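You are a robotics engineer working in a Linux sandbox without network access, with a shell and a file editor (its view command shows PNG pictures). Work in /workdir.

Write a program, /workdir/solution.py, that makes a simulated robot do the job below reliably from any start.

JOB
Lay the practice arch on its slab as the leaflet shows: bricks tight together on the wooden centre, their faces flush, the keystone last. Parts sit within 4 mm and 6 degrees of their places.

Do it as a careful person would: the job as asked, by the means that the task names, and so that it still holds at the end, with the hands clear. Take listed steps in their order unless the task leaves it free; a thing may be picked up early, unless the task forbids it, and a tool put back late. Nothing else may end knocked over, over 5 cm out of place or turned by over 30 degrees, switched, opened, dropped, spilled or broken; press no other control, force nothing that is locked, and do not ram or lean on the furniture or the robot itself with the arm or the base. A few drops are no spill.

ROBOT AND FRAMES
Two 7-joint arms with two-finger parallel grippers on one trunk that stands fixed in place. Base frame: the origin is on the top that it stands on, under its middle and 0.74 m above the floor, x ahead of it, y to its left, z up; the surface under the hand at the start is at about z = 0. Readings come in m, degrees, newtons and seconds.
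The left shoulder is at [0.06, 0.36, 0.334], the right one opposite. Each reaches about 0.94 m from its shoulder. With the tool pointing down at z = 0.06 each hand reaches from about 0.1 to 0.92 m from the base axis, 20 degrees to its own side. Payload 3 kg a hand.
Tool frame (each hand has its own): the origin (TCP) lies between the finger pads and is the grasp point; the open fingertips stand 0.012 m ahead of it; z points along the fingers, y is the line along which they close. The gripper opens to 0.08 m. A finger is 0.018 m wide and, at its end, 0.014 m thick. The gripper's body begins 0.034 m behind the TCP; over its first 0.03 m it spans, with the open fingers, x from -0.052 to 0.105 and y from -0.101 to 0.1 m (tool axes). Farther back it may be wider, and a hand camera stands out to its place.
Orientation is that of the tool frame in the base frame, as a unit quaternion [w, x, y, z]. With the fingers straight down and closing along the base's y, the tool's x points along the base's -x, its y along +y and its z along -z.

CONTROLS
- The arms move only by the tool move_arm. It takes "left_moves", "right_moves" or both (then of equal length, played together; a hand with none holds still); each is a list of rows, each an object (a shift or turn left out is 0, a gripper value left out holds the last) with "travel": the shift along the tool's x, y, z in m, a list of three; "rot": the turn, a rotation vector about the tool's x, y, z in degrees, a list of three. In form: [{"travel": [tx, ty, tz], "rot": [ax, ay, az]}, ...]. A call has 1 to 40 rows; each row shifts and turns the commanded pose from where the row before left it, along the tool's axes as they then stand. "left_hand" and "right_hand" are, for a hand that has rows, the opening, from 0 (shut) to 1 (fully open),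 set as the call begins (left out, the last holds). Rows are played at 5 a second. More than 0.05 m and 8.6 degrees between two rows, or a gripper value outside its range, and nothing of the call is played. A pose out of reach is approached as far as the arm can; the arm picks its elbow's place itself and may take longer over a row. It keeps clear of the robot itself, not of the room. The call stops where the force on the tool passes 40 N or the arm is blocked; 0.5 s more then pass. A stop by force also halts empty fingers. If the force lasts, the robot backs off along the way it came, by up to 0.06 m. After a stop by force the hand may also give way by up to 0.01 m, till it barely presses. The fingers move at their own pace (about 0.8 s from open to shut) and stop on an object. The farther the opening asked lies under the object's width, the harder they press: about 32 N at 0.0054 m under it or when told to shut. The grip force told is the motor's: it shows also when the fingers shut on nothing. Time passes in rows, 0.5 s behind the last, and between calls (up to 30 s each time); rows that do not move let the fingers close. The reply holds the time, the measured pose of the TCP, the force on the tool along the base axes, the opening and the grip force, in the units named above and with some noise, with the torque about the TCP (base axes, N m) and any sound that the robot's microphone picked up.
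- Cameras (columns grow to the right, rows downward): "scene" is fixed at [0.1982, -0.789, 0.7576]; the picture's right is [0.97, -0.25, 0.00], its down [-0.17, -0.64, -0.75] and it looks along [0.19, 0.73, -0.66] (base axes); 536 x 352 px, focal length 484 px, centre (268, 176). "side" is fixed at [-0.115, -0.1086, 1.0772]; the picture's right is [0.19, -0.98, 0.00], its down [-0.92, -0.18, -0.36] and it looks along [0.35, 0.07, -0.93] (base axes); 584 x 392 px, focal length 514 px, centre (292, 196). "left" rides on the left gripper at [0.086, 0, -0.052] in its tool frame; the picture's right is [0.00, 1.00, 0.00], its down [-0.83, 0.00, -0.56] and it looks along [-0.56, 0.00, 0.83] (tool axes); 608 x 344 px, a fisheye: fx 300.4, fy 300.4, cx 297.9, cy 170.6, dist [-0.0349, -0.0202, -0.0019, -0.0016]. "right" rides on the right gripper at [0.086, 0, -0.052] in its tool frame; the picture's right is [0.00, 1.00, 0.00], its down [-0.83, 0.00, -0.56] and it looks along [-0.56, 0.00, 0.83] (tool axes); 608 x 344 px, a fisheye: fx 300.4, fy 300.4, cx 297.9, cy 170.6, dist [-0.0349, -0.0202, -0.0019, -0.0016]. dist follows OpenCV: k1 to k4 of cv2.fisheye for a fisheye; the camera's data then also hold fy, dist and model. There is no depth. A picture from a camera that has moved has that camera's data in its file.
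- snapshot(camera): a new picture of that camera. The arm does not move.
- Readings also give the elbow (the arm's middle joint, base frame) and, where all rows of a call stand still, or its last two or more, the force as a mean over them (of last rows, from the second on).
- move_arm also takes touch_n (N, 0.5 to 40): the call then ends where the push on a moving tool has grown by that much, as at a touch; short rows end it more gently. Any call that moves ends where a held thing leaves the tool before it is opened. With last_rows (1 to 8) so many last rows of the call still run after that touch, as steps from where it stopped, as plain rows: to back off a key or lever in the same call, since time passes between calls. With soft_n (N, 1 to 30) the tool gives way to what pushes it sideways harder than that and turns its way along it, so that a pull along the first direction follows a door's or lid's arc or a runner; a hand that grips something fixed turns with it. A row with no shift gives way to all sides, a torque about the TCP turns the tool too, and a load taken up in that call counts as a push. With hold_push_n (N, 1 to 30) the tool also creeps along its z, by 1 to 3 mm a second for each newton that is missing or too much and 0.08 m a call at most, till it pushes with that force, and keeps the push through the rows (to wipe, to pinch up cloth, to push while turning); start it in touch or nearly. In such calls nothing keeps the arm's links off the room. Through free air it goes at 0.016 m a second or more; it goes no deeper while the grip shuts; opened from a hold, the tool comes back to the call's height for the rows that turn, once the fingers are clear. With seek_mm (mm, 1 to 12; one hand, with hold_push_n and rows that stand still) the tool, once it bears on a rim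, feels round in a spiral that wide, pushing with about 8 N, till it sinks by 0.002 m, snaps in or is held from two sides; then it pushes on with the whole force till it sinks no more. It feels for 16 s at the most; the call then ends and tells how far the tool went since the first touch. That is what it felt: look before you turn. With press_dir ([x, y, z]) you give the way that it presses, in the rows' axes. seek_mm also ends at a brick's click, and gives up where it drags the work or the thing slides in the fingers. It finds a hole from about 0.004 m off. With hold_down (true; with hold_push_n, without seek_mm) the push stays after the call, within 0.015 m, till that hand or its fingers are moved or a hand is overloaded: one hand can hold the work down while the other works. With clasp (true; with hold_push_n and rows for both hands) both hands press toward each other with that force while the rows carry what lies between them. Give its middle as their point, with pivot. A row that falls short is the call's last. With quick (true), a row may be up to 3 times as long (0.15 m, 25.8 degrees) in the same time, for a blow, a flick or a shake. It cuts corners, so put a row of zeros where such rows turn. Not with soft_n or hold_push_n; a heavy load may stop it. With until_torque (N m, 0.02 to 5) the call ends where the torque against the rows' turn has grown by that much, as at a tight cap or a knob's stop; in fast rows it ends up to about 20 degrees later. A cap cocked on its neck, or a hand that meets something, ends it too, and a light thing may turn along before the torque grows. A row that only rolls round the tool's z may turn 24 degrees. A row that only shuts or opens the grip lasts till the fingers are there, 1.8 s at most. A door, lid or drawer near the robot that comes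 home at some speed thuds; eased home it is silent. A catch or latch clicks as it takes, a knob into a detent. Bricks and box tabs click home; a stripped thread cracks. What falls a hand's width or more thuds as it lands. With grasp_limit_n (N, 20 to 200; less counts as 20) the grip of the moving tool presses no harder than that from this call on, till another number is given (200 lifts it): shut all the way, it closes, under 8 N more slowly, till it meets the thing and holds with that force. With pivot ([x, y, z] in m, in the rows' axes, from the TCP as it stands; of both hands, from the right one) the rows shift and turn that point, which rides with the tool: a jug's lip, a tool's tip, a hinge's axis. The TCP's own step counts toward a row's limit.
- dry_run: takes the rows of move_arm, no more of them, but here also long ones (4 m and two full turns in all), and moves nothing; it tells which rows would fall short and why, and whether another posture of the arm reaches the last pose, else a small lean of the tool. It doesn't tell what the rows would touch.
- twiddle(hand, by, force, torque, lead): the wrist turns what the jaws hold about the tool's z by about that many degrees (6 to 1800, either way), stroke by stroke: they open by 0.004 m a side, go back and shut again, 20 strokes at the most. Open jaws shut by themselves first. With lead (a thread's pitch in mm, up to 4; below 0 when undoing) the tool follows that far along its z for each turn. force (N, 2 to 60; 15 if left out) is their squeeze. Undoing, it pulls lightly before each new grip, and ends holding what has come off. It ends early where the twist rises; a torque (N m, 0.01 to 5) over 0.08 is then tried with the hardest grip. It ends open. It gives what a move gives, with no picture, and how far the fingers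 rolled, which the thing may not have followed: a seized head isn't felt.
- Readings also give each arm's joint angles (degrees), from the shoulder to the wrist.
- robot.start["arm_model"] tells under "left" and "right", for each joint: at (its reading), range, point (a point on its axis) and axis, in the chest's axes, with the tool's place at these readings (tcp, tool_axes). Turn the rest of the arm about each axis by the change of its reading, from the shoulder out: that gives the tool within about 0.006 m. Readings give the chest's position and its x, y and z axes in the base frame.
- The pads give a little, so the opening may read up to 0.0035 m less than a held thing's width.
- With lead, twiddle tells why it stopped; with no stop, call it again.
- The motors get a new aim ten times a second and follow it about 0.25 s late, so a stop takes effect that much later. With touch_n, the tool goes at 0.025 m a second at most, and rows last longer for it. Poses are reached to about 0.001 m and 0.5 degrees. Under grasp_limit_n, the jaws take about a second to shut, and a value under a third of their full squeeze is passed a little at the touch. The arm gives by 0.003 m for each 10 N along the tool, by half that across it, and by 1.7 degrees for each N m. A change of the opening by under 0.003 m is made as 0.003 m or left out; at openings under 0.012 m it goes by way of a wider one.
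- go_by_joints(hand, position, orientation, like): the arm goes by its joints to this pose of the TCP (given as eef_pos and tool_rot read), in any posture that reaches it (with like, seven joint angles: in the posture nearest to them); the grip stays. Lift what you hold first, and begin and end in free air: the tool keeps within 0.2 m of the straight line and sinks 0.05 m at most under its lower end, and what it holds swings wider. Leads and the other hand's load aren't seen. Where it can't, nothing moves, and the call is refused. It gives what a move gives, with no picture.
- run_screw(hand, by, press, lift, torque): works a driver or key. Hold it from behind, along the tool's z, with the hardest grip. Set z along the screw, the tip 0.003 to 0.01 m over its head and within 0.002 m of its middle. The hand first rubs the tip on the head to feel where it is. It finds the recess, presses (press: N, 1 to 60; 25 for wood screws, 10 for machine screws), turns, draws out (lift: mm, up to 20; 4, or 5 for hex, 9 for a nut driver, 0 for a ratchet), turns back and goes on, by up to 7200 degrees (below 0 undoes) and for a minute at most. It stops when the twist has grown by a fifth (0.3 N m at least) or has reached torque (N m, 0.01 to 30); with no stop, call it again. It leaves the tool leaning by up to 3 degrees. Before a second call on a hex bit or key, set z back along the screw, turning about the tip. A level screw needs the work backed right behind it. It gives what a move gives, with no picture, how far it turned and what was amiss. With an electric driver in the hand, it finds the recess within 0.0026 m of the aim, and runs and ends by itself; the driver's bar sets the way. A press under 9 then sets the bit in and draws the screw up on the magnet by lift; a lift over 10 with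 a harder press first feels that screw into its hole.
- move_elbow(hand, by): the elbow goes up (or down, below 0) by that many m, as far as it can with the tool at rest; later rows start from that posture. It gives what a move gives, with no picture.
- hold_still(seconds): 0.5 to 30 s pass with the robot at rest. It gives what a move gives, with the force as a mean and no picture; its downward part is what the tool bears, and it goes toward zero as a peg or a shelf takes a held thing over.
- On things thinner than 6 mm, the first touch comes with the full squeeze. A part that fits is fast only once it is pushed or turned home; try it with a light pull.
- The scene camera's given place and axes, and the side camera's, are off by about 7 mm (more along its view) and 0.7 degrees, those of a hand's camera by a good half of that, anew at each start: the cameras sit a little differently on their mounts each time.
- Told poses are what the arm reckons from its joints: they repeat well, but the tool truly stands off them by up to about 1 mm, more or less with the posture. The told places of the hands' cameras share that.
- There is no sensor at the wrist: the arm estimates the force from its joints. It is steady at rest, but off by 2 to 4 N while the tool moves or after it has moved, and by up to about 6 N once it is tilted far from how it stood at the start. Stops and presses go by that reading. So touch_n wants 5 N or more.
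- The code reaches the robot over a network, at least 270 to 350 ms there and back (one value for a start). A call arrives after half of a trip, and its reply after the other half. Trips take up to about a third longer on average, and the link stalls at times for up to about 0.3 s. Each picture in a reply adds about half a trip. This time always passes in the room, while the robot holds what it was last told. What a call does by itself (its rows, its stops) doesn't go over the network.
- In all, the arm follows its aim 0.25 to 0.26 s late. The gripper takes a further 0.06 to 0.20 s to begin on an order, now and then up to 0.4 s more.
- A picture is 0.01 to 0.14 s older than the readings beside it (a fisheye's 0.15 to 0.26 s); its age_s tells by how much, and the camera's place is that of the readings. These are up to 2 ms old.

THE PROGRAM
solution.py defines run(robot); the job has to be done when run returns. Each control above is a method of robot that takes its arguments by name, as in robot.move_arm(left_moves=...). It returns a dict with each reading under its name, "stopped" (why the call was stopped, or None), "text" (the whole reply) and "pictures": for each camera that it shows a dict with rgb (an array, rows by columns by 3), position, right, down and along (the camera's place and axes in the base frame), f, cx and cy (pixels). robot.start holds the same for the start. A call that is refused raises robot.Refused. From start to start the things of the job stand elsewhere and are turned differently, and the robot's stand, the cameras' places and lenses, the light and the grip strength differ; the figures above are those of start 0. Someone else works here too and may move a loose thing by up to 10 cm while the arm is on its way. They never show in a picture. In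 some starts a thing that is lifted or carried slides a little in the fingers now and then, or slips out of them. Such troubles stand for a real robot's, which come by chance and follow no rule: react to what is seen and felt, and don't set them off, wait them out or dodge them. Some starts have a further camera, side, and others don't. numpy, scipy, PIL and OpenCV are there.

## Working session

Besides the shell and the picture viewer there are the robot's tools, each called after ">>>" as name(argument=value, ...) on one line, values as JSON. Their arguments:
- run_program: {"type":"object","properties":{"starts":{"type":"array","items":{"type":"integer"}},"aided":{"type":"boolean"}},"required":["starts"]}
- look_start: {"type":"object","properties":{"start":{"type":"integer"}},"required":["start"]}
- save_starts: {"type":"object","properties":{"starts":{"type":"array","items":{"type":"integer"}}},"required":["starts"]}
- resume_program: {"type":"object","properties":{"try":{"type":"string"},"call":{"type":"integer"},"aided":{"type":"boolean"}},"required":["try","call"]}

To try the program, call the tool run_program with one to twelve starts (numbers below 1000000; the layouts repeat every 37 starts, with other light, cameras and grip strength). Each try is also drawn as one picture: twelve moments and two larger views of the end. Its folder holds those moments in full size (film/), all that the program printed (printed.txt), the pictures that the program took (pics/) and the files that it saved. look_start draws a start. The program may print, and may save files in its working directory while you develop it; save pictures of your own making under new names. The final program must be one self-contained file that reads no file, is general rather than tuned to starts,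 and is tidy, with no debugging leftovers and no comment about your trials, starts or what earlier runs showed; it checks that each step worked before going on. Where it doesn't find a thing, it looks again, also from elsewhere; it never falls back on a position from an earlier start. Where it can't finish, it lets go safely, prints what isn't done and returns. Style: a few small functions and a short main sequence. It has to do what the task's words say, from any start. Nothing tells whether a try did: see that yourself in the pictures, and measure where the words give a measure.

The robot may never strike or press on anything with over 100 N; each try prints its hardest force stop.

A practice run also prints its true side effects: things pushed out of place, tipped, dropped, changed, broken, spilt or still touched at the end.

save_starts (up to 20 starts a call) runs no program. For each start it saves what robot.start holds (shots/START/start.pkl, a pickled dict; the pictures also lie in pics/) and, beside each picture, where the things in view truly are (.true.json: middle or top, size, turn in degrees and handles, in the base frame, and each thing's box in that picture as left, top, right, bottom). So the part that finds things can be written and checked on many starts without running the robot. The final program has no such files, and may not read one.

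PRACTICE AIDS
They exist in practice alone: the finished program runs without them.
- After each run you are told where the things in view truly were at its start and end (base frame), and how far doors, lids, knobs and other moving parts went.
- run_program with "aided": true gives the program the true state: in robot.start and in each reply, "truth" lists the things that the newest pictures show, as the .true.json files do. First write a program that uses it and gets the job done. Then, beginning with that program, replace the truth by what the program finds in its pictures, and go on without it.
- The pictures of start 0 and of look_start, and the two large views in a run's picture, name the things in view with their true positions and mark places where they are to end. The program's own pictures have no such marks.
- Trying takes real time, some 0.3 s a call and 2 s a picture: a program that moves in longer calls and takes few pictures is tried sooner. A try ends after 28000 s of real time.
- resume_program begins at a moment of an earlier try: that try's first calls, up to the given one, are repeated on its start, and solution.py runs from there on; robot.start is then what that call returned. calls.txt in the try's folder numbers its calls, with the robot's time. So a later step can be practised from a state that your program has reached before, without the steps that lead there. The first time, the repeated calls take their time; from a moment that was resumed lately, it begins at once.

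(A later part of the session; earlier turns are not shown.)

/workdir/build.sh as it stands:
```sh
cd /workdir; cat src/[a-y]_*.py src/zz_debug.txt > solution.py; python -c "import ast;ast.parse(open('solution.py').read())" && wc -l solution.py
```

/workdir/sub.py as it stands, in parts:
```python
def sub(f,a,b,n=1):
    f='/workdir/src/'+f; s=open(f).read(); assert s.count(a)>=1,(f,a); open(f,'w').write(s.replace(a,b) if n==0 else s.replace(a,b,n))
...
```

```bash
cd /workdir && cat src/b_vision.py
```

```text
# ---------------------------------------------------------------- seeing

class View:
    """One picture of a hand camera. The mount is that camera's correction, shared by its views."""

    def __init__(self, picture, mount, width):
        self.lens, self.mount, self.carried = picture, mount, {}
        self.told = frame(*picture["position"])
        self.told[:3, :3] = Rotation.from_matrix(np.c_[picture["right"], picture["down"], picture["along"]]).as_matrix()
        self.image = cv2.GaussianBlur(picture["rgb"].astype(np.float32), (0, 0), 0.6)
        self.tool, self.fingers = self.told @ inv(CAMERA), finger_shape(round(width / MM))

    @property
    def pose(self):
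        return nudged(self.told, self.mount)

    def project(self, points):
        """Pixels of the points, and which of them lie in the picture."""
        local = apply(inv(self.pose), points)
        angle = np.arctan2(norm(local[..., :2], axis=-1), local[..., 2])
        bent = angle * np.polyval([*self.lens["dist"][::-1], 1], np.minimum(angle, 1.2) ** 2)
        pixels = unit(local[..., :2]) * (self.lens["f"] * bent)[..., None] + (self.lens["cx"], self.lens["cy"])
        inside = (angle < 0.98) & ((pixels > 4) & (pixels < np.array(self.image.shape[1::-1]) - 5)).all(-1)
        return pixels, inside

    def sample(self, pixels):
        return cv2.remap(self.image, pixels.astype(np.float32), None, cv2.INTER_CUBIC, borderMode=cv2.BORDER_REPLICATE)

    def beside(self, thing, scene):
        """The other things, with the hand's load as it was when the picture was taken."""
        return [self.carried.get(other, other) for other in scene if other is not thing]

    def open_to(self, points, things):
        """Which of the points neither the fingers nor the things hide."""
        eye, hidden = self.pose[:3, 3], np.zeros(len(points), bool)
        rays = unit(points - eye)
        for shape, pose in [(self.fingers, self.tool)] + [(t.shape, t.pose) for t in things]:
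            near = norm(np.cross(apply(pose, shape.middle) - eye, rays), axis=1) < shape.radius
            if near.any():
                back = inv(pose)
                hidden[near] |= shape.hides(apply(back, points[near]), apply(back, eye))
        return ~hidden


Edges = namedtuple("Edges", "points slope offset weight worth crosswise")


def find_edges(view, thing, scene, reach):
    """Looks within reach pixels of the thing's visible edges for edges in the picture."""
    shape, eye = thing.shape, view.pose[:3, 3]
    sight = unit(apply(inv(thing.pose), eye) - shape.points)
    low, high = np.sort([(shape.first * sight).sum(1), (shape.second * sight).sum(1)], axis=0)
    points = apply(thing.pose, shape.points)
    pixels, shown = view.project(points)
    smooth = shape.rounded & ~(shape.groove & (norm(points - eye, axis=1) < 0.2))
    shown &= np.where(smooth, low * high < 0, (high > 0.1) & ((low < 0) | (low > 0.1)))
    shown &= (points[:, 2] > 2 * MM) | (thing.kind != "slab")
    shown[shown] = view.open_to(points[shown], [thing, *view.beside(thing, scene)])
    if not shown.any():
        return Edges(np.zeros((0, 3)), np.zeros((0, 3)), *np.zeros((4, 0)))
    points, pixels = points[shown], pixels[shown]
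    rates = (view.project(points[:, None] + np.eye(3) * 1e-5)[0] - pixels[:, None]) / 1e-5
    along = unit(np.einsum("nk,nki->ni", shape.along[shown] @ thing.pose[:3, :3].T, rates))
    across = along[:, ::-1] * (1, -1)
    steps = np.arange(-reach - 1, reach + 1.01, 0.25)
    line = pixels[:, None] + across[:, None] * steps[:, None]
    before, middle, after = (view.sample(line + k * along[:, None]) for k in (-1.2, 0, 1.2))
    profile = (before + middle + after) / 3
    contrast = norm(profile[:, 4:] - profile[:, :-4], axis=2)
    lengthwise = norm(after - before, axis=2)[:, 3:-3] / 2.4
    left, here, right, steps = contrast[:, :-2], contrast[:, 1:-1], contrast[:, 2:], steps[3:-3]
    strength = (here - 2 * lengthwise) / (0.05 * profile[:, 3:-3].mean(2) + 4)
    strength = np.clip(strength, 0, 2) * ((here > left) & (here >= right))
    best = np.arange(len(points)), (strength * np.exp(-1.5 * (steps / reach) ** 2)).argmax(1)
    peak = 0.125 * (left - right)[best] / np.minimum((left - 2 * here + right)[best], -1e-6)
    worth = np.where(shape.rim[shown], 4, np.where(points[:, 2] < 2 * MM, 0.5, 1))
    return Edges(points, np.einsum("ni,nki->nk", across, rates), steps[best[1]] + np.clip(peak, -0.2, 0.2),
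                 worth * np.minimum(strength[best], 1), worth, abs(shape.along[shown, 1]) > 0.7)


def pull(edges, pose):
    """How the edges move across themselves in the picture as the pose is nudged."""
    slope = edges.slope @ pose[:3, :3]
    return np.c_[slope, np.cross(apply(inv(pose), edges.points), slope)]


def leeway(axes, shifts, turns):
    """A way to let things move in a fit: by so many mm along and degrees about the given axes."""
    def steps(thing):
        own = thing.pose[:3, :3].T @ axes[:3, :3]
        ways = block_diag(own * shifts * MM, own * np.radians(turns))
        ways[:3, 3:] = np.cross(thing.shape.middle, ways[3:, 3:], axisb=0, axisc=0)
        return ways
    return steps


ON_TABLE = leeway(np.eye(4), (20, 20, 0), (0, 0, 15))


def fit(things, views, scene=(), reaches=(8, 5, 3, 2, 1.5), ways=ON_TABLE, mounts=()):
    """Moves the things, and the cameras on the mounts given, till their edges meet those seen."""
    count, scene = len(things) + len(mounts), {*scene, *things}
    moves = [ways(thing) for thing in things] + [np.diag([0.005] * 3 + [0.007] * 3)] * len(mounts)
    total = np.zeros(6 * count)
    for reach in reaches:
        rows, found = [], []
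        for view, (i, thing) in itertools.product(views, enumerate(things)):
            for part in [thing, *thing.riders]:
                edges = find_edges(view, part, scene, reach)
                row = np.zeros((len(edges.points), count, 6))
                row[:, i] = pull(edges, thing.pose) @ moves[i]
                for j, mount in enumerate(mounts, len(things)):
                    if mount is view.mount:
                        row[:, j] = -pull(edges, view.pose) @ moves[j]
                rows.append(row.reshape(-1, 6 * count))
                found.append((edges.offset, edges.weight * (1 if part is thing else 0.3)))
        rows, (offsets, weights), step = np.vstack(rows), np.hstack(found), np.zeros(6 * count)
        for softness in (2, 1, 0.5, 0.25, 0.2, 0.2):
            weighted = rows.T * weights / (1 + ((offsets - rows @ step) / (softness * reach)) ** 2)
            step = np.linalg.solve(weighted @ rows + np.eye(6 * count) * reach, weighted @ offsets - total)
        total += step
        steps = [move @ part for move, part in zip(moves, step.reshape(-1, 6))]
        for thing, change in zip(things, steps):
            thing.move_to(nudged(thing.pose, change))
        for mount, change in zip(mounts, steps[len(things):]):
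            mount += change


def agreement(thing, views, scene=(), blur=1.0):
    """The share of the thing's visible edges that the pictures bear out, and how much edge is visible.

    Edges that run one way can't make up for a lack of those that run the other way.
    """
    found, total = np.zeros(2), np.zeros(2)
    for view in views:
        edges = find_edges(view, thing, scene, 2 * blur)
        groups = np.array([edges.crosswise, 1 - edges.crosswise])
        found += groups @ (edges.weight * np.exp(-0.5 * (edges.offset / blur) ** 2))
        total += groups @ edges.worth
    agreement.parts = found / (total + 3), total
    return min(found.sum() / (total.sum() + 10), 1.6 * min((found + 3) / (total + 6))), total.sum()


def measure(thing, views, scene, ways, starts=()):
    """Fits the thing anew, also from shifted starts; tells whether it is about where it was thought to be."""
    before, results = thing.pose, []
    for start in [np.eye(4), *starts]:
        thing.move_to(start @ before)
        fit([thing], views, scene, (12, 8, 5, 3, 2, 1.5), ways)
        rating = agreement(thing, views, scene)[0] - 0.05 * bool(results)
        results.append((rating, thing.pose))
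        if rating > 0.62:
            break
    rating, pose = max(results, key=lambda result: result[0])
    thing.move_to(pose)
    note("refit", thing, before, rating, len(results), views, scene)
    thing.move_to(pose if rating > 0.4 else before)
    return rating > 0.4


class EdgeMap:
    """Edges of several views laid over each other on level planes, where only true ones coincide."""

    def __init__(self, views, low, high, cell=3 * MM):
        self.views, self.cell, self.planes = views, cell, {}
        self.grid = np.stack(np.meshgrid(*(np.arange(a, b, cell) for a, b in zip(low, high)), indexing="ij"), -1)

    def plane(self, level):
        """Edge directions at that height, with doubled angles so that opposite gradients add up."""
        if level not in self.planes:
            points = np.dstack([self.grid, np.full(self.grid.shape[:2], level * self.cell)])
            edges, cover = 0, 0.7
            for view in self.views:
                pixels, inside = view.project(points)
                inside[inside] = view.open_to(points[inside], view.carried.values())
                inside = cv2.erode(inside.astype(np.float32), np.ones((3, 3)))
                inside *= np.clip(0.45 / norm(points - view.pose[:3, 3], axis=2), 0, 1) ** 4
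                image = np.log(np.maximum(view.sample(pixels), 0) + 12)
                image = 3 * image - 2 * image.mean(2, keepdims=True)
                rise = ((cv2.Sobel(image, -1, 0, 1) + 1j * cv2.Sobel(image, -1, 1, 0)) ** 2).sum(2)
                edges, cover = edges + inside * rise / (abs(rise) + 0.8), cover + inside
            self.planes[level] = (edges / cover).astype(np.complex64)
        return self.planes[level]

    def search(self, kind, rest):
        """Poses for a thing of that kind that rests in that way, the likeliest first."""
        shape, size = SHAPES[kind], self.grid.shape[:2]
        points, along = apply(rest, shape.points), shape.along @ rest[:3, :3].T
        upper = np.flatnonzero(upper_edges(shape, rest) & ((abs(along[:, 2]) < 0.3) | (kind == "leaflet")))
        upper = upper[::max(1, len(upper) // 50)]
        levels = np.round(points[upper, 2] / self.cell).astype(int)
        pad = int(2 * shape.radius / self.cell)
        planes = {level: np.pad(self.plane(level), pad) for level in set(levels)}
        sweep = 180 if len(TWINS[kind]) > 1 and (rest @ TWINS[kind][1])[2, :3] @ rest[2, :3] > 0.99 else 360
        span = 30 if kind == "leaflet" else sweep / 2  # a leaflet faces the robot
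        peaks = []
        for yaw in np.arange(-span, span, min(10, np.degrees(1.5 * self.cell / shape.radius))):
            turn = frame(yaw=yaw)
            shifts = np.round(apply(turn, points[upper])[:, :2] / self.cell).astype(int) + pad
            phases = -(unit(apply(turn, along[upper])[:, :2]) @ (1, -1j)).astype(np.complex64) ** 2
            score = sum(planes[level][i:i + size[0], j:j + size[1]] * phase
                        for level, (i, j), phase in zip(levels, shifts, phases)).real / len(upper)
            tops = (score == maximum_filter(score, 7)) & (score > 0.12)
            peaks += [(s, *place, yaw) for s, place in zip(score[tops], self.grid[tops])]
        tried = np.zeros((0, 3))
        for _, x, y, yaw in sorted(peaks, reverse=True)[:1500]:
            turned = abs((tried[:, 2] - yaw + sweep / 2) % sweep - sweep / 2)
            if not ((norm(tried[:, :2] - (x, y), axis=1) < 4 * self.cell) & (turned < 25)).any():
                tried = np.vstack([tried, (x, y, yaw)])
                yield Thing(kind, frame(x, y, 0, yaw) @ rest)


def upper_edges(shape, pose):
    return (np.maximum(shape.first @ pose[2, :3], shape.second @ pose[2, :3]) > 0.45) & ~shape.rounded


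def hue_error(thing, views, scene=()):
    """How far the thing's upper side is from showing the hue of its kind."""
    points = thing.shape.points[upper_edges(thing.shape, thing.pose)][::3]
    points = apply(thing.pose, 0.8 * points + 0.2 * points.mean(0))
    colours = []
    for view in views:
        pixels, shown = view.project(points)
        shown &= view.open_to(points, view.beside(thing, scene))
        colours.append(view.sample(pixels[None])[0][shown])
    colours = np.log(np.maximum(np.vstack(colours), 0) + 5)
    return norm(np.median(-np.diff(colours), axis=0) - HUES[thing.kind]) if len(colours) > 5 else 1


def detect(wanted, edge_map, scene, tipped=False, least=0.45, reaches=(5, 3, 2, 1.5), blur=0.8):
    """Finds as many as it can of the wanted kinds (a list, with repeats) beside the known scene."""
    views, rated, found, wanted = edge_map.views, [], [], list(wanted)
    for kind in dict.fromkeys(wanted):
        for rest in RESTS[kind][:None if tipped else 1]:
            fresh = (t for t in edge_map.search(kind, rest)
                     if clearance(t.shape, t.pose, scene) > -6 * MM and hue_error(t, views, scene) < 0.25)
            for thing in itertools.islice(fresh, 8 + 3 * wanted.count(kind)):
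                fit([thing], views, scene, reaches)
                rated.append((agreement(thing, views, scene, blur)[0] - 0.5 * hue_error(thing, views, scene), thing))
    for rating, thing in sorted(rated, key=lambda entry: -entry[0]):
        free = clearance(thing.shape, thing.pose, [*scene, *found]) > -3 * MM
        if rating > least and thing.kind in wanted and free and all(norm(t.middle - thing.middle) > 0.02 for t in found):
            wanted.remove(thing.kind)
            found.append(thing)
    detect.rated = rated
    return found
```

```bash
cd /workdir && cat src/c_arm.py
```

```text
# ---------------------------------------------------------------- moving

class Trouble(Exception):
    """A step did not go as meant; the spot is where to look for what has changed."""

    def __init__(self, what, spot):
        super().__init__(what)
        self.spot = np.array([*spot[:2], 0.03])


class Arm:
    def __init__(self, robot, name):
        self.robot, self.name, self.side = robot, name, 1 if name == "left" else -1
        self.shoulder = np.array([0.06, 0.36 * self.side, 0.334])
        self.mount, self.load, self.grasp, self.parked, self.refused = np.zeros(6), None, None, False, []
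        self.read(robot.start)

    def read(self, reply):
        self.pose = frame(*reply[f"{self.name}_eef_pos"])
        self.pose[:3, :3] = Rotation.from_quat(np.roll(reply[f"{self.name}_tool_rot"], -1)).as_matrix()
        self.width, self.stopped = reply[f"{self.name}_width"], reply.get("stopped")
        if self.load:
            self.load.pose = self.pose @ inv(self.grasp)

    def rows(self, path, stride, turn):
        rows, here = [], self.pose
        for goal in path:
            distance, angle = apart(here, goal)
            count = int(max(distance / stride, angle / turn)) + 1
            shift, spin = (goal - here)[:3, 3] / count, step_to(here, goal)[3:] / count
            for _ in range(count):
                step = np.r_[shift @ here[:3, :3], spin]
                rows.append({"travel": step[:3].tolist(), "rot": np.degrees(spin).tolist()})
                here = nudged(here, step)
        return rows

    def move(self, *path, stride=0.045, **options):
        """Follows the poses; tells whether it came to the end without being stopped."""
        rows, self.parked = self.rows(path, stride, 8), False
        for first in range(0, len(rows), 40):
            self.read(self.robot.move_arm(**{f"{self.name}_moves": rows[first:first + 40]}, **options))
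            if self.load and (self.width < 0.02 or "left the" in (self.stopped or "")):
                raise Trouble(f"the {self.load.kind} has slipped from the fingers", self.pose[:3, 3])
            if self.stopped:
                return False
        return apart(self.pose, path[-1])[0] < 0.01

    def feel(self, goal, force=8):
        """Goes slowly to the goal, unless it touches something."""
        return self.move(goal, stride=5 * MM, touch_n=force)

    def grip(self, width):
        still = [{"travel": [0, 0, 0]}] * 3
        self.read(self.robot.move_arm(**{f"{self.name}_moves": still, f"{self.name}_hand": min(1, width / 0.08)}))

    def gets_along(self, path):
        """How many poses of the path the arm can follow."""
        try:
            text = self.robot.dry_run(**{f"{self.name}_moves": self.rows(path, 2, 181)})["text"]
        except self.robot.Refused:
            return len(path) - 1
        short = re.search(r"fall short: row (\d+)", text)
        return int(short[1]) - 1 if short else len(path)

    def has_refused(self, pose):
        return any(alike(pose, other) for other in self.refused)

    def look(self):
        self.read(self.robot.hold_still(seconds=0.5))
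        view = View(self.robot.snapshot(camera=self.name)["pictures"][self.name], self.mount, self.width)
        self.pose = view.tool
        if self.load:
            self.load.pose = self.pose @ inv(self.grasp)
            view.carried[self.load] = Thing(self.load.kind, self.load.pose)
        return view

    def polar(self, pose):
        """The pose as radius, bearing and height about the shoulder, the wrist's roll, and the tool's lean."""
        x, y, z = pose[:3, 3] - self.shoulder
        turn = pose[:3, :3] * (-1, 1, -1)
        bearing, yaw = np.arctan2(y, x), np.arctan2(turn[1, 0] - turn[0, 1], turn[0, 0] + turn[1, 1])
        roll = (np.degrees(self.side * (yaw - bearing)) + 225) % 360 - 225
        lean = complex(-turn[1, 2], turn[0, 2]) * np.exp(-1j * yaw) / np.sinc(np.arccos(min(turn[2, 2], 1)) / np.pi)
        return np.array([np.hypot(x, y), bearing, z, roll, lean.real, lean.imag])

    def cartesian(self, radius, bearing, z, roll, *lean):
        place = self.shoulder + (radius * np.cos(bearing), radius * np.sin(bearing), z)
        return nudged(frame(*place, yaw=self.side * roll + np.degrees(bearing)), [0, 0, 0, *lean, 0]) @ DOWN

    def sweep(self, start, end):
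        """Poses from start to end that lead round the shoulder and keep the wrist off its stops."""
        first, last = self.polar(start), self.polar(end)
        count = int(max(abs(last - first) / (0.15, 0.35, 0.15, 40, 0.5, 0.5))) + 1
        return [self.cartesian(*coordinates) for coordinates in np.linspace(first, last, count + 1)]

    def strain(self, pose):
        """A rough cost of reaching the pose: 0 where the arm is at ease, 8 at one of its limits."""
        if pose[2, 2] > -0.42:
            return np.inf
        own, other = complex(*self.shoulder[:2]), complex(*self.shoulder[:2]).conjugate()
        (*wrist, height), palm = pose[:3, 3] - 0.21 * pose[:3, 2], complex(*pose[:2, 3] - 0.06 * pose[:2, 2])
        wrist = complex(*wrist)
        shares = [max(0, (value - easy) / (limit - easy)) for value, easy, limit in (
            (abs(wrist - own), 0.36, 0.265), (abs(abs(wrist - own) + 1j * (height - self.shoulder[2])), 0.66, 0.78),
            (abs(wrist - other), 0.33, 0.23), (min(abs(wrist), abs(palm)), 0.19, 0.1),
            (min(abs(palm - own), abs(palm - other)), 0.23, 0.18))]
        if max(shares) > 1.25:
            return np.inf
        roll = self.polar(pose)[3]
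        return 8 * sum(share ** 2 for share in shares) + (max(0, abs(roll + 45) - 110) / 30) ** 2 + 6 * (1 + pose[2, 2])

    def park(self, scene):
        """Goes out of the other arm's way, and into a posture from which the table is easy to reach."""
        if not self.parked:
            pose = self.cartesian(0.46, self.side * 1.0, 0.05, -45, 0, 0)
            self.travel(pose, scene)
            quaternion = np.roll(Rotation.from_matrix(pose[:3, :3]).as_quat(), 1)
            with contextlib.suppress(self.robot.Refused):
                self.read(self.robot.go_by_joints(hand=self.name, position=pose[:3, 3].tolist(),
                                                  orientation=quaternion.tolist(), like=[-57, -15, 0, 130, 0, 65, -45]))
            self.parked = True

    def travel(self, end, scene, **options):
        """Takes the hand and its load over everything to the end pose."""
        up, *across, down = route(self, self.pose, end, scene, self.load, self.grasp)
        for leg in ([up], across, [down]):
            distance, angle = apart(self.pose, leg[-1])
            if distance > 2 * MM or angle > 1:
                if not self.move(*leg, stride=0.035 if self.load else 0.045, **options):
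                    raise Trouble(f"the {self.name} arm was held up on its way", self.pose[:3, 3])


def raised(pose, height):
    return frame(z=max(0, height - pose[2, 3])) @ pose


def headroom(pose, scene, load=None, grasp=None):
    """How near the hand at that pose, with its load, comes to other things."""
    bodies = [(HAND, pose), (finger_shape(70), pose)] + ([(load.shape, pose @ inv(grasp))] if load else [])
    return min(clearance(*body, [t for t in scene if t is not load]) for body in bodies)


def route(arm, start, end, scene, load=None, grasp=None):
    """Poses that lead up, across and down, at the lowest height at which hand and load pass over everything."""
    scene = [t for t in scene if t.kind not in ("wall", "pillar")]
    for height in np.arange(0.12, 0.37, 0.04):
        across = arm.sweep(raised(start, height), raised(end, height))
        poses = (nudged(a, step_to(a, b) * share) for a, b in zip(across, across[1:]) for share in (0.25, 0.5, 0.75, 1))
        if all(headroom(pose, scene, load, grasp) > 0.02 for pose in poses):
            break
    return [*across, end]
```

```bash
cd /workdir && cat src/d_plan.py
```

```text
# ---------------------------------------------------------------- planning

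# Approach and grasp are tool poses in the part's frame, before and after the fingers have drawn it straight.
# A plan without a place sets the part down on the table.
Plan = namedtuple("Plan", "cost arm part approach grasp goal place")
GRIP_POINTS = {  # x and z of where the pads go for laying, in mm, the best first
    "centre": [(0, 50), (0, 59)], "pier": [(4, 27), (4, 31)], "skewback": [(10, 26), (10, 33), (22, 33)],
    "brick": [(0, 40), (0, 49)], "keystone": [(0, 54), (0, 64)],
}
SKEWS = [(0, frame())] + [(cost, frame(**{axis: sign * angle})) for cost, axis, angle in
                          [(3, "roll", 8), (5, "yaw", 15), (7, "roll", 15), (14, "roll", 22), (16, "yaw", 28)] for sign in (1, -1)]
LIFT = {"centre": 0.04, "pier": 0.076, "skewback": 0.045, "brick": 0.062, "keystone": 0.062}  # frees it from its place
STAND_OFF = frame(z=-0.10)


@functools.cache
def laying_grasps(kind):
    """Grasps that hold a part by its two flat faces and leave its bed free, each with a cost."""
    return [(2 * min(rank, 1) + (pitch / 30) ** 2, frame(x * MM, 0, z * MM, pitch=pitch) @ frame(yaw=yaw) @ DOWN)
            for rank, (x, z) in enumerate(GRIP_POINTS[kind]) for pitch in range(-56, 57, 8) for yaw in (0, 180)]


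@functools.cache
def all_grasps(kind):
    """Grasps by any two faces that are about parallel, each with a cost."""
    shape, grasps = SHAPES[kind], []
    normals, offsets = shape.planes[0][:, :3], shape.planes[0][:, 3]
    pad = np.array([(0, 0, 0), (4, 0, 0), (-4, 0, 0), (0, 0, 4), (0, 0, -4)]) * MM
    for turn, x, z in itertools.product([frame(), frame(yaw=90), frame(roll=90)], range(-24, 25, 8), range(-24, 25, 8)):
        spot = frame(*shape.points.mean(0)) @ turn @ frame(x * MM, 0, z * MM)
        depths, rates = -(apply(spot, pad) @ normals.T + offsets), normals @ spot[:3, 1]
        ahead, behind = (np.min(depths / np.maximum(sign * rates, 1e-9), axis=1) for sign in (1, -1))
        if depths.min() > 0 and max(np.ptp(ahead), np.ptp(behind)) < 1.3 * MM and ahead[0] + behind[0] < 0.073:
            cost = (x * x + z * z) / 400 + (turn[1, 1] < 0.5)
            grasps += [(cost, spot @ frame(y=(ahead[0] - behind[0]) / 2, pitch=pitch) @ frame(yaw=yaw) @ DOWN)
                       for pitch in range(0, 360, 10) for yaw in (0, 180)]
    return grasps


def opening(kind, approach):
    """How far the fingers open, in mm, to pass the part."""
    x, y, z = apply(inv(approach), SHAPES[kind].points).T
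    return min(80, round(2 * abs(y[(abs(x) < 0.03) & (z < 0.014)]).max(initial=0) / MM + 8))


def lifted(kind, pose, place):
    """The pose of a part that has been drawn out of its place, or lifted off the table."""
    return pose @ frame(z=LIFT[kind]) if place else frame(z=0.05) @ pose


def crowding(part, pose, grasp, place, scene):
    """A cost for how narrowly the hand passes things as it takes or leaves the part at that pose."""
    tool, others, fingers = pose @ grasp, [t for t in scene if t is not part], finger_shape(opening(part.kind, grasp))
    poses = [tool, tool @ frame(z=-0.03), tool @ frame(z=-0.06), tool @ STAND_OFF, lifted(part.kind, pose, place) @ grasp]
    body = min(apply(tool, HAND.corners)[:, 2].min(), clearance(HAND, tool, [Thing(part.kind, pose)]))
    tips = apply(tool, fingers.corners)[:, 2].min()
    for passed in poses:
        if body < 2 * MM or tips < 0:
            break
        body, tips = min(body, clearance(HAND, passed, others)), min(tips, clearance(fingers, passed, others))
    if body < 2 * MM or tips < 0:
        return np.inf
    return max(0, 3 - body / 0.005) ** 2 + max(0, 2 - tips / 0.002) ** 2


def with_room_to_take(plan, scene, limit):
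    """The plan with the room at the part counted in, and the hand skewed if that helps."""
    best = plan._replace(cost=limit)
    for cost, skew in SKEWS[:1] if plan.part.place else SKEWS:
        approach = plan.approach @ skew
        if plan.cost + cost < best.cost and not plan.arm.has_refused(plan.part.pose @ approach):
            cost += plan.cost + crowding(plan.part, plan.part.pose, approach, plan.part.place, scene)
            if cost < best.cost:
                best = plan._replace(cost=cost, approach=approach)
    return best


def with_room_to_leave(plan, scene, limit):
    """The plan with the room at its goal counted in."""
    loose = [t for t in scene if t.loose and t is not plan.part]
    if plan.arm.has_refused(plan.goal @ plan.grasp) or clearance(plan.part.shape, plan.goal, loose) < 0:
        return plan._replace(cost=limit)
    return plan._replace(cost=plan.cost + crowding(plan.part, plan.goal, plan.grasp, plan.place, scene))


def ranked(plans, checks, scene, limit):
    """Those of the plans that stay under the limit through the checks, the cheapest first."""
    heap = sorted((plan.cost, number, 0, plan) for number, plan in enumerate(plans) if plan.cost < limit)
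    while heap:
        _, number, passed, plan = heapq.heappop(heap)
        if passed == len(checks):
            yield plan
        else:
            if not (plan.arm.load and checks[passed] is with_room_to_take):
                plan = checks[passed](plan, scene, limit)
            if plan.cost < limit:
                heapq.heappush(heap, (plan.cost, number, passed + 1, plan))


def holds(site, part, grasps):
    """Plans, still without a goal, to take the part with one of the grasps or to keep hold of it."""
    for twin in TWINS[part.kind]:
        if site.holder:
            yield Plan(0, site.holder, part, site.holder.grasp, twin @ site.holder.grasp, None, None)
            continue
        for (cost, grasp), arm in itertools.product(grasps, site.arms):
            cost += arm.strain(part.pose @ twin @ grasp)
            if cost < np.inf:
                yield Plan(cost, arm, part, twin @ grasp, grasp, None, None)


def heading(plan, goal, place=None, cost=0):
    return plan._replace(cost=plan.cost + cost + plan.arm.strain(goal @ plan.grasp), goal=goal, place=place)


def layings(site, parts, places, limit):
    """Plans that take one of the parts straight to one of the places."""
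    plans = (heading(plan, site.slab.pose @ PLACES[place], place) for part in parts
             for plan in holds(site, part, laying_grasps(part.kind)) if abs(plan.grasp[1, 1]) > 0.9 for place in places)
    return ranked(plans, [with_room_to_leave, with_room_to_take], site.scene, limit)


def free_poses(site, part, rest):
    """Poses in which the part could rest among the things on the table, each with a cost."""
    others = [t for t in site.scene if t is not part]
    for x, y in itertools.product(*(np.arange(a, b, 0.05) for a, b in zip(*site.bounds))):
        if (site.area @ (x, y, 1)).max() < -0.03 and clearance(part.shape, frame(x, y) @ rest, others) > -0.02:
            for yaw in range(0, 360, 40):
                pose = frame(x, y, 0, yaw) @ rest
                room = clearance(part.shape, pose, others)
                if room > 0.01:
                    yield 100 * (0.03 - room) + 2 * norm(pose[:2, 3] - part.middle[:2]), pose


def shiftings(site, part, rests, limit):
    """Plans that set the part down on a free spot in one of the rests; a few for each of some different grasps."""
    for rest in rests:
        grasps = [(cost, grasp) for cost, grasp in all_grasps(part.kind) if (rest @ grasp)[2, 2] < -0.42 and over_table(rest @ grasp) > 0]
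        goals, taken = None, []
        for take in ranked(holds(site, part, grasps), [with_room_to_take], site.scene, limit):
            if not any(arm is take.arm and alike(grasp, take.approach, 25) for arm, grasp in taken):
                goals = goals or list(free_poses(site, part, rest))
                plans = (heading(take, pose, cost=cost) for cost, pose in goals)
                yield from itertools.islice(ranked(plans, [with_room_to_leave], site.scene, limit), 0, 18, 3)
                taken.append((take.arm, take.approach))
            if len(taken) == 6:
                break


def over_table(tool):
    return min(apply(tool, shape.corners)[:, 2].min() for shape in (HAND, finger_shape(54))) - 1.5 * MM


def rightings(site, part, limit):
    return shiftings(site, part, RESTS[part.kind][:part.rest], limit)


def helps(site, shifting, parts, places, limit):
    """Whether one of the parts could be laid after that shifting, or the shifted one be righted."""
    part, before = shifting.part, shifting.part.pose
    freed = [part] if part in parts else near(part.middle, parts)
    part.pose = shifting.goal
    found = any(layings(site, freed, places, limit)) or part in parts and any(rightings(site, part, limit))
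    part.pose = before
    return found


def near(point, things):
    return [t for t in things if norm(t.middle - point) < 0.2]


def plans_for(site, parts, places):
    """Ways to get on, roomy ones first: lay a part, else right or shift it, else shift what is in its way.

    What is in the hand comes first, then what has fallen on or against the slab.
    """
    loose = [t for t in site.scene if t.loose]
    strays = [t for t in loose if t.rest == len(RESTS[t.kind]) and clearance(t.shape, t.pose, [site.slab, *site.slab.riders]) < 0.01]
    for part, limit in itertools.product([site.holder.load] if site.holder else strays, (20, 45)):
        yield from layings(site, {part} & set(parts), places, limit)
        yield from rightings(site, part, limit)
    for limit in () if site.holder else (20, 45):
        yield from layings(site, parts, places, limit)
        for part in parts:
            yield from (plan for plan in rightings(site, part, limit) if helps(site, plan, parts, places, limit))
        for part in parts:
            yield from rightings(site, part, limit)
        for part in dict.fromkeys(t for t in parts + [t for part in parts for t in near(part.middle, loose)] if t.loose):
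            plans = shiftings(site, part, RESTS[part.kind][part.rest:part.rest + 1], limit)
            yield from (plan for plan in plans if helps(site, plan, parts, places, limit))


def lookout(site, plan):
    """A pose beside the slab and across it, from which both its ends show past the load; None if there is none."""
    arm, options = plan.arm, []
    roll = arm.polar(plan.goal @ plan.grasp)[3]
    for yaw, aside, height in itertools.product((90, -90, 60, -60, 120, -120), (0.12, 0.06, 0), (0.17, 0.21, 0.25, 0.29)):
        pose = site.slab.pose @ frame(yaw=yaw) @ frame(-aside, 0, height) @ DOWN
        cost = arm.strain(pose) + abs(abs(yaw) - 90) / 30 + 15 * (height - aside) + abs(arm.polar(pose)[3] - roll) / 100
        options += [(cost, pose)] if cost < np.inf and not arm.has_refused(pose) else []
    options.sort(key=lambda option: option[0])
    return next((pose for _, pose in options if headroom(pose, site.scene, plan.part, plan.grasp) > 0.025), None)


def obstacle(site, plan):
    """The pose of the plan that its arm can't get to or away from; None if it can follow all of the plan."""
    (_, arm, part, approach, grasp, goal, place), scene = plan, site.scene
    legs, here = [], arm.pose
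    if not arm.load:
        take, here = part.pose @ approach, lifted(part.kind, part.pose, part.place) @ approach
        legs.append((take, [*route(arm, arm.pose, take @ STAND_OFF, scene), take, here]))
    if place and (stop := lookout(site, plan)) is not None:
        legs.append((stop, route(arm, here, stop, scene, part, grasp)))
        here = stop
    leave, over = goal @ grasp, lifted(part.kind, goal, place) @ grasp
    legs.append((leave, [*route(arm, here, over, scene, part, grasp), leave, leave @ STAND_OFF]))
    stops = [stop for stop, path in legs for _ in path] + [None]
    return stops[arm.gets_along([pose for _, path in legs for pose in path])]


def choose(site, parts, places):
    """The first plan that its arm can follow, or None."""
    for plan in plans_for(site, parts, places):
        arm, ends = plan.arm, [plan.goal @ plan.grasp] + [plan.part.pose @ plan.approach] * (not site.holder)
        while not any(map(arm.has_refused, ends)):
            pose = obstacle(site, plan)
            if pose is None:
                return plan
            arm.refused.append(pose)
    return None
```

```bash
cd /workdir && cat src/e_job.py; cat src/zz_debug.txt; cat lg.sh raw.sh sub.py
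```

```text
# ---------------------------------------------------------------- keeping track of things

SURVEY = [  # eye, target and yaw for the left hand; the right hand's are their mirror images
    ((0.42, 0.55, 0.45), (0.45, 0.58, 0), 0), ((0.42, 0.55, 0.40), (0.22, 0.62, 0), -130),
    ((0.40, 0.33, 0.45), (0.38, 0.25, 0), -90), ((0.42, 0.12, 0.40), (0.20, 0.10, 0), -170),
    ((0.42, 0.08, 0.45), (0.47, 0.08, 0), -15),
]
TABLE = (-0.1, -1.0), (0.8, 0.8)
ROUGHLY_LEVEL = leeway(np.eye(4), (5, 5, 0.7), (0.1, 0.1, 2))


class Site:
    """The arms, and what is known of the things on the table."""

    def __init__(self, robot):
        self.arms = [Arm(robot, "left"), Arm(robot, "right")]
        self.scene, self.slab, self.area, self.bounds = [], None, None, None
        self.surveys, self.inspected = 0, 0

    @property
    def holder(self):
        return next((arm for arm in self.arms if arm.load), None)

    def missing(self):
        return list((Counter(kind for kind, _ in PLACES) - Counter(t.kind for t in self.scene)).elements())

    def forget(self, part):
        self.scene.remove(part)
        if part.place:
            self.slab.riders.remove(part)

    def unsettled(self):
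        """The laid parts that can still shift: not those on pins, nor the centre once it is boxed in."""
        boxed = any(part.kind == "skewback" for part in self.slab.riders)
        return [part for part in self.slab.riders if part.kind in VOUSSOIRS or part.kind == "centre" and not boxed]

    def next_step(self):
        """The parts for the first of the leaflet's steps that is not done, and the places open to them."""
        laid = {part.place: part for part in self.slab.riders}
        for places in STEPS:
            for place in places:
                if place in laid and laid[place].askew and laid[place].lays < 3:
                    return [laid[place]], [place]
            if free := [place for place in places if place not in laid]:
                return [t for t in self.scene if t.kind == places[0][0] and not t.place], free
        return [], []


def looking(eye, target, yaw):
    """The tool pose at which its camera looks from the eye at the target."""
    along = unit(np.subtract(target, eye))
    down = unit(np.cross(along, frame(yaw=yaw)[:3, 1]))
    camera = frame(*eye)
    camera[:3, :3] = np.c_[np.cross(down, along), down, along]
    return camera @ inv(CAMERA)


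def survey(site):
    """Looks over the whole table, from other places each time; the first time it calibrates the hand cameras."""
    views, mounts = [], [arm.mount for arm in site.arms]
    shift = apply(frame(yaw=137 * site.surveys), np.array([0.04 * bool(site.surveys), 0, 0]))
    site.surveys += 1
    for arm in site.arms:
        arm.move(raised(arm.pose, 0.38))
    for arm in site.arms:
        arm.park(site.scene)
    for arm in site.arms:
        mirror = np.array([1, arm.side, 1])
        for eye, target, yaw in SURVEY:
            arm.travel(looking(eye * mirror + shift, target * mirror, yaw * arm.side), site.scene)
            views.append(arm.look())
        arm.park(site.scene)
    if site.slab:
        return take_stock(site, views, site.bounds[0] - 0.2, site.bounds[1] + 0.2)
    scene = detect(["slab"], EdgeMap(views, *TABLE, cell=5 * MM), [], least=0.3, reaches=(8, 5, 4), blur=2.5)
    if scene:
        fit(scene, views, reaches=(10, 8, 5, 3, 2, 1.5), mounts=mounts)
        leaflets = detect(["leaflet"] * 2, EdgeMap(views, (0.3, -1), (0.9, 1), cell=8 * MM), scene, least=0.5,
                          reaches=(20, 12, 8, 5, 3, 2), blur=1.2)
        fixed = [Thing("stand", leaflet.pose) for leaflet in leaflets]
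        scene += detect(site.missing(), EdgeMap(views, *TABLE), scene + fixed)
        fit(scene, views, fixed, reaches=(2, 1.5, 1.5), mounts=mounts)
        hull = ConvexHull(np.vstack([apply(t.pose, t.shape.corners)[:, :2] for t in scene]))
        site.area, site.bounds = hull.equations, (hull.min_bound, hull.max_bound)
        fixed += [Thing("wall", frame(t.pose[0, 3])) for t in leaflets[:1]]
        site.slab, site.scene = scene[0], scene + fixed + [Thing("pillar", frame(*arm.shoulder[:2])) for arm in site.arms]


def look_around(site, spot):
    """Looks at the spot from three sides, with the arm that is loaded or else nearer, and takes stock."""
    arm = min(site.arms, key=lambda arm: norm(spot - arm.shoulder) - 9 * bool(arm.load))
    site.arms[arm is site.arms[0]].park(site.scene)
    views = []
    for bearing in (60, 180, 300):
        eyes = [apply(frame(*spot, yaw=bearing + swing), np.array([0.13, 0, height])) for swing in (0, 35, -35) for height in (0.3, 0.4)]
        poses = sorted((looking(eye, spot, yaw) for eye in eyes for yaw in range(0, 360, 30)),
                       key=lambda pose: arm.strain(pose) + 10 * pose[2, 3])
        for pose in itertools.islice((p for p in poses if headroom(p, site.scene, arm.load, arm.grasp) > 0.029), 6):
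            path = route(arm, arm.pose, pose, site.scene, arm.load, arm.grasp)
            if arm.gets_along(path) == len(path):
                arm.travel(pose, site.scene)
                views.append(arm.look())
                break
    if not arm.load:
        arm.park(site.scene)
    if views:
        take_stock(site, views, spot[:2] - 0.25, spot[:2] + 0.25)


def play(part):
    """How a loose part may be off from where it is thought to be."""
    return ROUGHLY_LEVEL if part.rest < len(RESTS[part.kind]) else leeway(np.eye(4), (3, 3, 3), (4, 4, 4))


def gone(thing, views, scene, ways=ROUGHLY_LEVEL):
    """Measures a thing anew if the views show enough of it; tells whether they show that it is not there."""
    return agreement(thing, views, scene)[1] > 40 * len(views) ** 0.5 and not measure(thing, views, scene, ways)


def take_stock(site, views, low, high):
    """Forgets what the views show to be gone, and searches that part of the table for what is missing."""
    scene, slab = site.scene, site.slab
    def within(thing):
        return (low < thing.middle[:2]).all() and (thing.middle[:2] < high).all()
    for part in [t for t in scene if t.loose and within(t) and all(t is not a.load for a in site.arms)]:
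        if gone(part, views, scene, play(part)):
            site.forget(part)
    if within(slab):
        if gone(slab, views, scene):
            others = [t for t in scene if t is not slab and not t.place]
            for found in detect(["slab"], EdgeMap(views, low, high, cell=5 * MM), others, least=0.3, reaches=(8, 5, 3, 2)):
                slab.move_to(found.pose @ frame(yaw=180 * (apart(found.pose, slab.pose)[1] > 90)))
        if measure(slab, views, scene, ROUGHLY_LEVEL):
            for part in site.unsettled():
                check_laid(site, part, views)
    note("stock", site, views, low, high)
    found = detect(site.missing(), EdgeMap(views, low, high), scene, tipped=True)
    note("found", [(t.kind, t.middle.round(3), t.pose[2, :3].round(1)) for t in found], "missing before", site.missing())
    scene += found


def check_laid(site, part, views):
    """Measures how a part sits in its place."""
    if gone(part, views, site.scene, leeway(part.pose, (2, 2, 1), (2, 3, 2))):
        site.forget(part)
    else:
        distance, angle = part.off(site.slab.pose @ PLACES[part.place])
        part.askew = distance > 3 * MM or angle > 4
        note("released", part, site.slab.pose @ PLACES[part.place])


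# ---------------------------------------------------------------- handling parts

def check_load(arm, view, scene):
    """Measures how the part lies in the fingers, where it may have slid."""
    slides = [view.tool @ frame(x, 0, z, pitch=pitch) @ inv(view.tool)
              for x, z, pitch in [(0, 0.007, 0), (0.007, 0, 0), (-0.007, 0, 0), (0, 0, 12), (0, 0, -12), (0, 0.014, 0), (0, -0.007, 0)]]
    if agreement(arm.load, [view], scene)[1] > 30:
        if not measure(arm.load, [view], scene, leeway(view.tool, (3, 1, 3), (3, 4, 2)), slides):
            raise Trouble(f"the {arm.load.kind} is not seen in the fingers", view.tool[:3, 3])
        arm.grasp = inv(arm.load.pose) @ view.tool


def pick(site, plan):
    _, arm, part, approach, grasp = plan[:5]
    scene, views = site.scene, []
    arm.travel(part.pose @ approach @ STAND_OFF, scene, **{f"{arm.name}_hand": opening(part.kind, approach) / 80})
    for stand_off in (frame(z=-0.04), frame()):
        views.append(arm.look())
        if not measure(part, views, scene, play(part)):
            raise Trouble(f"the {part.kind} is no longer where it was", part.middle)
        if not arm.feel(part.pose @ approach @ stand_off):
            raise Trouble(f"the hand touched something on its way to the {part.kind}", part.middle)
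    arm.grip(0)
    if arm.width < 0.02:
        raise Trouble(f"the fingers missed the {part.kind}", part.middle)
    arm.load, arm.grasp, above = part, grasp, lifted(part.kind, part.pose, part.place) @ approach
    if part.place:
        part.place = None
        site.slab.riders.remove(part)
    if not arm.move(above, stride=0.02):
        raise Trouble(f"the {part.kind} did not come up", part.middle)
    check_load(arm, arm.look(), scene)


def let_go(arm):
    arm.grip((opening(arm.load.kind, arm.grasp) + 2) * MM)
    arm.load = None
    arm.move(arm.pose @ STAND_OFF, stride=0.025)


def set_down(site, plan):
    arm, part = plan.arm, plan.part
    arm.travel(lifted(part.kind, plan.goal, None) @ arm.grasp, site.scene)
    check_load(arm, arm.look(), site.scene)
    arm.feel(plan.goal @ arm.grasp)
    if part.off(plan.goal)[0] > 4 * MM:
        raise Trouble(f"the {part.kind} touched something over the table", part.middle)
    let_go(arm)
    part.pose = plan.goal
    if gone(part, [arm.look()], site.scene):
        raise Trouble(f"the {part.kind} did not stay where it was put", part.middle)


def take_aim(site, arm, views, ways):
    """Adds a view, and measures the load and the slab in the same pictures."""
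    views.append(arm.look())
    check_load(arm, views[-1], site.scene)
    if not measure(site.slab, views, site.scene, ways):
        raise Trouble("the slab is no longer where it was", site.slab.middle)


def lay(site, plan):
    arm, part, slab, place = plan.arm, plan.part, site.slab, PLACES[plan.place]
    lift, views = LIFT[part.kind], []
    if (pose := lookout(site, plan)) is not None:
        arm.travel(pose, site.scene)
        take_aim(site, arm, [], ROUGHLY_LEVEL)
    arm.travel(slab.pose @ place @ frame(z=lift) @ arm.grasp, site.scene)
    for height in (lift - 0.008 if part.kind in PINNED else 0.012, -0.5 * MM):
        take_aim(site, arm, views, leeway(np.eye(4), (2, 2, 0.7), (0.1, 0.1, 0.3)))
        note("aim", part, slab.pose @ place)
        arm.feel(slab.pose @ place @ frame(z=height) @ arm.grasp, 10)
    for force in (12, 15, 20):
        x, y, height = step_to(slab.pose @ place, part.pose)[:3]
        if height > 1.5 * MM:
            note("NOTE", "short", part.kind, (np.array([x, y, height]) * 1000).round(1))
            arm.feel(slab.pose @ place @ frame(x, y, -0.5 * MM) @ arm.grasp, force)
    note("seated", part, slab.pose @ place)
    if step_to(slab.pose @ place, part.pose)[2] > 3 * MM:
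        arm.move(lifted(part.kind, part.pose, plan.place) @ arm.grasp, stride=0.02)
        raise Trouble(f"the {part.kind} did not go home", slab.middle)
    let_go(arm)
    part.place, part.lays = plan.place, part.lays + 1
    slab.riders.append(part)
    views = [arm.look()]
    measure(slab, views, site.scene, ROUGHLY_LEVEL)
    check_laid(site, part, views)
    if part.askew or part not in site.scene:
        raise Trouble(f"the {part.kind} does not sit right", slab.middle)


def recover(site, spot):
    """Frees empty hands, and finds out how things stand round the spot."""
    for arm in site.arms:
        if arm.load and arm.width < 0.02:
            site.forget(arm.load)
            arm.load = None
        if not arm.load and not arm.parked:
            arm.grip(max(arm.width + 0.002, 0.056))
            arm.move(arm.pose @ frame(z=-0.05), stride=0.02)
    if site.slab:
        look_around(site, spot)


def advance(site):
    """Does the next thing that is to be done; tells whether there was one."""
    parts, places = site.next_step() if site.slab else ([], [None])
    if len(places) == 0 or places == STEPS[-1]:
        if site.inspected != len(site.slab.riders):
            site.inspected = len(site.slab.riders)
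            look_around(site, site.slab.middle)
            return True
    if not places:
        return False
    plan = choose(site, parts, places) if parts else None
    note("plan", plan)
    if not plan:
        if site.surveys > 3:
            return False
        survey(site)
        return True
    if site.holder:
        plan.arm.grasp = plan.grasp
    else:
        pick(site, plan)
    (lay if plan.place else set_down)(site, plan)
    plan.arm.park(site.scene)
    return True


def run(robot):
    site, spot = Site(robot), None
    for _ in range(40):
        try:
            if spot is not None:
                recover(site, spot)
                spot = None
            if not advance(site):
                break
        except Trouble as trouble:
            print(trouble)
            note("TROUBLE", trouble)
            spot = trouble.spot
    for arm in site.arms:
        arm.park(site.scene)
    laid = [part.place for part in site.slab.riders if not part.askew] if site.slab else []
    undone = [f"{kind} {number:+d}" for kind, number in PLACES if (kind, number) not in laid]
    print("Not laid: " + ", ".join(undone) if undone else "The arch is laid.")


# ================= development harness =================
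import pickle, traceback, time as _time
_LOG = open("log.txt", "w")
_VIEWS = []
_STATE = {"t": 0, "truth": None, "n": 0}
_NAME = {'arch slab': 'slab', 'arch centre': 'centre', 'pier brick': 'pier', 'skewback': 'skewback', 'arch brick': 'brick', 'keystone': 'keystone'}


def _v(step):
    return "(%.1f %.1f %.1f | %.1f %.1f %.1f)" % (*(step[:3] * 1000), *np.degrees(step[3:]))


def _say(*a):
    print("%6.1f c%d v%d" % (_STATE["t"], _STATE["n"], len(_VIEWS) - 1), *a, file=_LOG, flush=True)


def _mid(thing, pose):
    m = frame(*thing.shape.middle)
    return step_to(pose @ m, thing.pose @ m)


_print, _TROUBLES, _PLANS, _T0 = print, [], [], _time.time()


def print(*a, **k):
    if "file" in k or str(a[0]).startswith(("CRASH", "Not laid", "The arch")):
        _print(*a, **k)


def note(what, *a):
    if what == "TROUBLE":
        _TROUBLES.append(str(a[0]))
        if len(_TROUBLES) > 3 and len(set(_TROUBLES[-4:])) == 1 or len(_TROUBLES) > 24:
            _say(what, *a)
            raise RuntimeError("dev abort: " + str(a[0]))
    if what == "refit":
        agreement(a[0], a[4], a[5])
        _say("refit", a[0].kind, _v(_mid(a[0], a[1])), "rating %.2f" % a[2], "n%d" % a[3], agreement.parts[0].round(2), agreement.parts[1].round(), "z %.1f" % (a[0].pose[2, 3] * 1000))
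        _VIEWS[-1].setdefault("fits", []).append((a[0].kind, a[1], a[0].pose, [(r.kind, r.pose) for r in a[0].riders]))
    elif what == "stock":
        _VIEWS[-1]["stock"] = dict(n=len(a[1]), low=a[2], high=a[3], scene=[(t.kind, t.pose, t.place, any(t is r.load for r in a[0].arms)) for t in a[0].scene],
                                   carried=[[(t.kind, t.pose) for t in v.carried.values()] for v in a[1]])
    elif what == "plan":
        p = a[0]
        if p is None:
            _say("PLAN none")
        else:
            _say("PLAN", p.arm.name, p.part.kind, p.part.pose[:3, 3].round(3), "->", p.goal[:3, 3].round(3), p.place,
                 "cost %.1f" % p.cost, "grasp", (p.grasp[:3, 3] * 1000).round(), "lean/pitch", np.degrees(np.arcsin(np.clip(p.grasp[1::-1, 2], -1, 1))).round(), "x", "AXIS" + "xyz"[abs(p.grasp[:3, 1]).argmax()], "rest", p.part.rest, "skew", round(min(apart(t @ p.grasp, p.approach)[1] for t in TWINS[p.part.kind])))
            _PLANS.append((p.part.kind, p.place, *p.goal[:2, 3].round(2)))
            if _PLANS.count(_PLANS[-1]) > 5 or _time.time() - _T0 > 3000:
                raise RuntimeError("dev abort: loop or time")
    elif what in ("aim", "seated", "released", "final"):
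        _say(what.upper(), a[0].kind, _v(_mid(a[0], a[1])))
    else:
        _say(what, *a)


class _Proxy:
    def __init__(self, robot):
        self._r, self.start, self.Refused = robot, robot.start, robot.Refused
        self._known = []
        self._watch(robot.start)

    def _watch(self, r):
        T = r.get("truth")
        if T is None:
            return
        T = T["things"] if isinstance(T, dict) else T
        for t in T:
            if t["name"] in _NAME or t["name"] == "leaflet":
                c = np.array(t["centre"])
                same = [k for k in self._known if k["name"] == t["name"] and norm(np.array(k["centre"]) - c) < 0.004]
                if not same:
                    self._known.append(t)
                    if _STATE["n"] > 45 and len(_VIEWS) > 10:
                        _say("   truth", t["name"], t["centre"], t["yaw"], t["tilt"])

    def __getattr__(self, name):
        def call(**k):
            r = getattr(self._r, name)(**k)
            _STATE["n"] += 1
            _STATE["t"] = r.get("time") or _STATE["t"]
            if name == "snapshot":
                _VIEWS.append({"hand": k["camera"], "pic": r["pictures"][k["camera"]], "truth": r.get("truth"), "reading": _STATE["last"]})
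                self._watch(r)
            elif name == "dry_run":
                if "every row is in reach" not in r["text"]:
                    _say("   dry:", r["text"][:260])
            else:
                _STATE["last"] = {a: b for a, b in r.items() if a not in ("pictures", "truth")}
                h = "left" if "left_moves" in k or k.get("hand") == "left" else "right"
                extra = [x for x in r["text"].split("\n") if "sound" in x or "hear" in x or "thud" in x]
                if r.get("stopped") or extra:
                    _say("   STOP", h, r.get("stopped"), r[h + "_wrist_force"], "w", r[h + "_width"], extra)
                elif name == "move_arm" and ("touch_n" in k or k.get(h + "_hand") == 0):
                    _say("   mv", h, "F", r[h + "_wrist_force"], "w", r[h + "_width"], r[h + "_grasp_force"], "q", np.round(r[h + "_joint angles"]).astype(int), "elbow z", r[h + "_elbow"][2])
            return r
        return call


_run, _Arm, _ARMS = run, Arm, []


class Arm(_Arm):
    def __init__(self, *a):
        super().__init__(*a)
        _ARMS.append(self)


def run(robot):
    t0 = _time.time()
    proxy = _Proxy(robot)
    try:
        _run(proxy)
    except Exception as e:
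        _say("CRASH", traceback.format_exc())
        print("CRASH", repr(e)[:200])
    _print(len(_TROUBLES), "troubles:", "; ".join(dict.fromkeys(_TROUBLES))[:400])
    _say("real", round(_time.time() - t0), "cpu", round(_time.process_time()))
    for v in _VIEWS:
        v["pic"] = {k: (cv2.imencode(".png", x)[1] if k == "rgb" else x) for k, x in v["pic"].items()}
    pickle.dump({"views": _VIEWS, "mounts": {a.name: a.mount for a in _ARMS}}, open("log.pkl", "wb"))
# brief log: lg.sh RUN [from] [to] [width]
python - "$@" <<'P'
import sys,re
a=sys.argv; out=[]; dry=0
for l in open(f'/workdir/runs/{a[1]}/log.txt'):
    l=re.sub(' +',' ',l.strip()); m=re.match(r'([\d.]+) (c\d+) (v-?\d+) (.*)',l)
    if not m: out.append(l); continue
    t,c,v,r=m.groups()
    if r.startswith('dry:'):
        dry+=1; last=re.search(r'\((row.*?);',r); continue
    if r.startswith(('RELEASED','SEATED')):
        n=[float(x) for x in re.findall(r'-?\d+\.\d',r)]
        if sum(x*x for x in n[:3])**.5<2.2 and sum(x*x for x in n[3:])**.5<3: continue
    elif r.startswith('refit'):
        n=[float(x) for x in re.findall(r'-?\d+\.\d+',r)]
        if n[6]>0.45 and sum(x*x for x in n[:3])**.5<3 and sum(x*x for x in n[3:6])**.5<4: continue
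    elif r.startswith('STOP'):
        if 'changed by as much' in r: continue
        r=re.sub(r'stopped in row \d+ \(\w+ hand\): |; the commanded pose.*?(?=\[)','',r)
    elif r.startswith('PLAN'):
        if t=='0.0': continue
        r=re.sub(r"grasp | x \[.*|lean/pitch |cost |[(',)]|(?<=\[) | (?=\])|\.(?=[ \]])",'',r); r=re.sub(r'(?<=[ \[-])0\.','.',r)
        if dry: r+=f' ({dry} dry: {last and last.group(1)})'
        dry=0
    elif r.startswith('found'): r=r.replace('array','').replace("'",'')
    elif not r.startswith(('TROUBLE','CRASH','real','NOTE')): continue
    out.append(f'{c} {v} {r}')
w=int(a[4]) if len(a)>4 else 170
print('\n'.join(o[:w] for o in out[int(a[2]) if len(a)>2 else 0:int(a[3]) if len(a)>3 else 999]))
P
# raw.sh RUN c0 c1 [width]
awk -v a=$2 -v b=$3 '{c=substr($2,2)+0; if (c>=a && c<=b) print}' runs/$1/log.txt | sed -E 's/ +/ /g; s/^ ?[0-9.]+ //; s/stopped in row ([0-9]+) \(\w+ hand\): the force on the tool changed by as much as was asked; the commanded pose now lies on the row.s line, as far along as the tool got/touch r\1/; s/\[ /[/g; s/elbow z.*//' | cut -c1-${4:-130}
def sub(f,a,b,n=1):
    f='/workdir/src/'+f; s=open(f).read(); assert s.count(a)>=1,(f,a); open(f,'w').write(s.replace(a,b) if n==0 else s.replace(a,b,n))
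def between(f,a,b,new):
    f='/workdir/src/'+f; s=open(f).read(); i=s.index(a); j=s.index(b,i) if b else len(s); open(f,'w').write(s[:i]+new+s[j:])
```

```bash
cd /workdir && python - <<'P'
from sub import *
sub('e_job.py','for _ in range(40):','for _ in range(90):')
P
sh build.sh
```

```text
1300 solution.py
```

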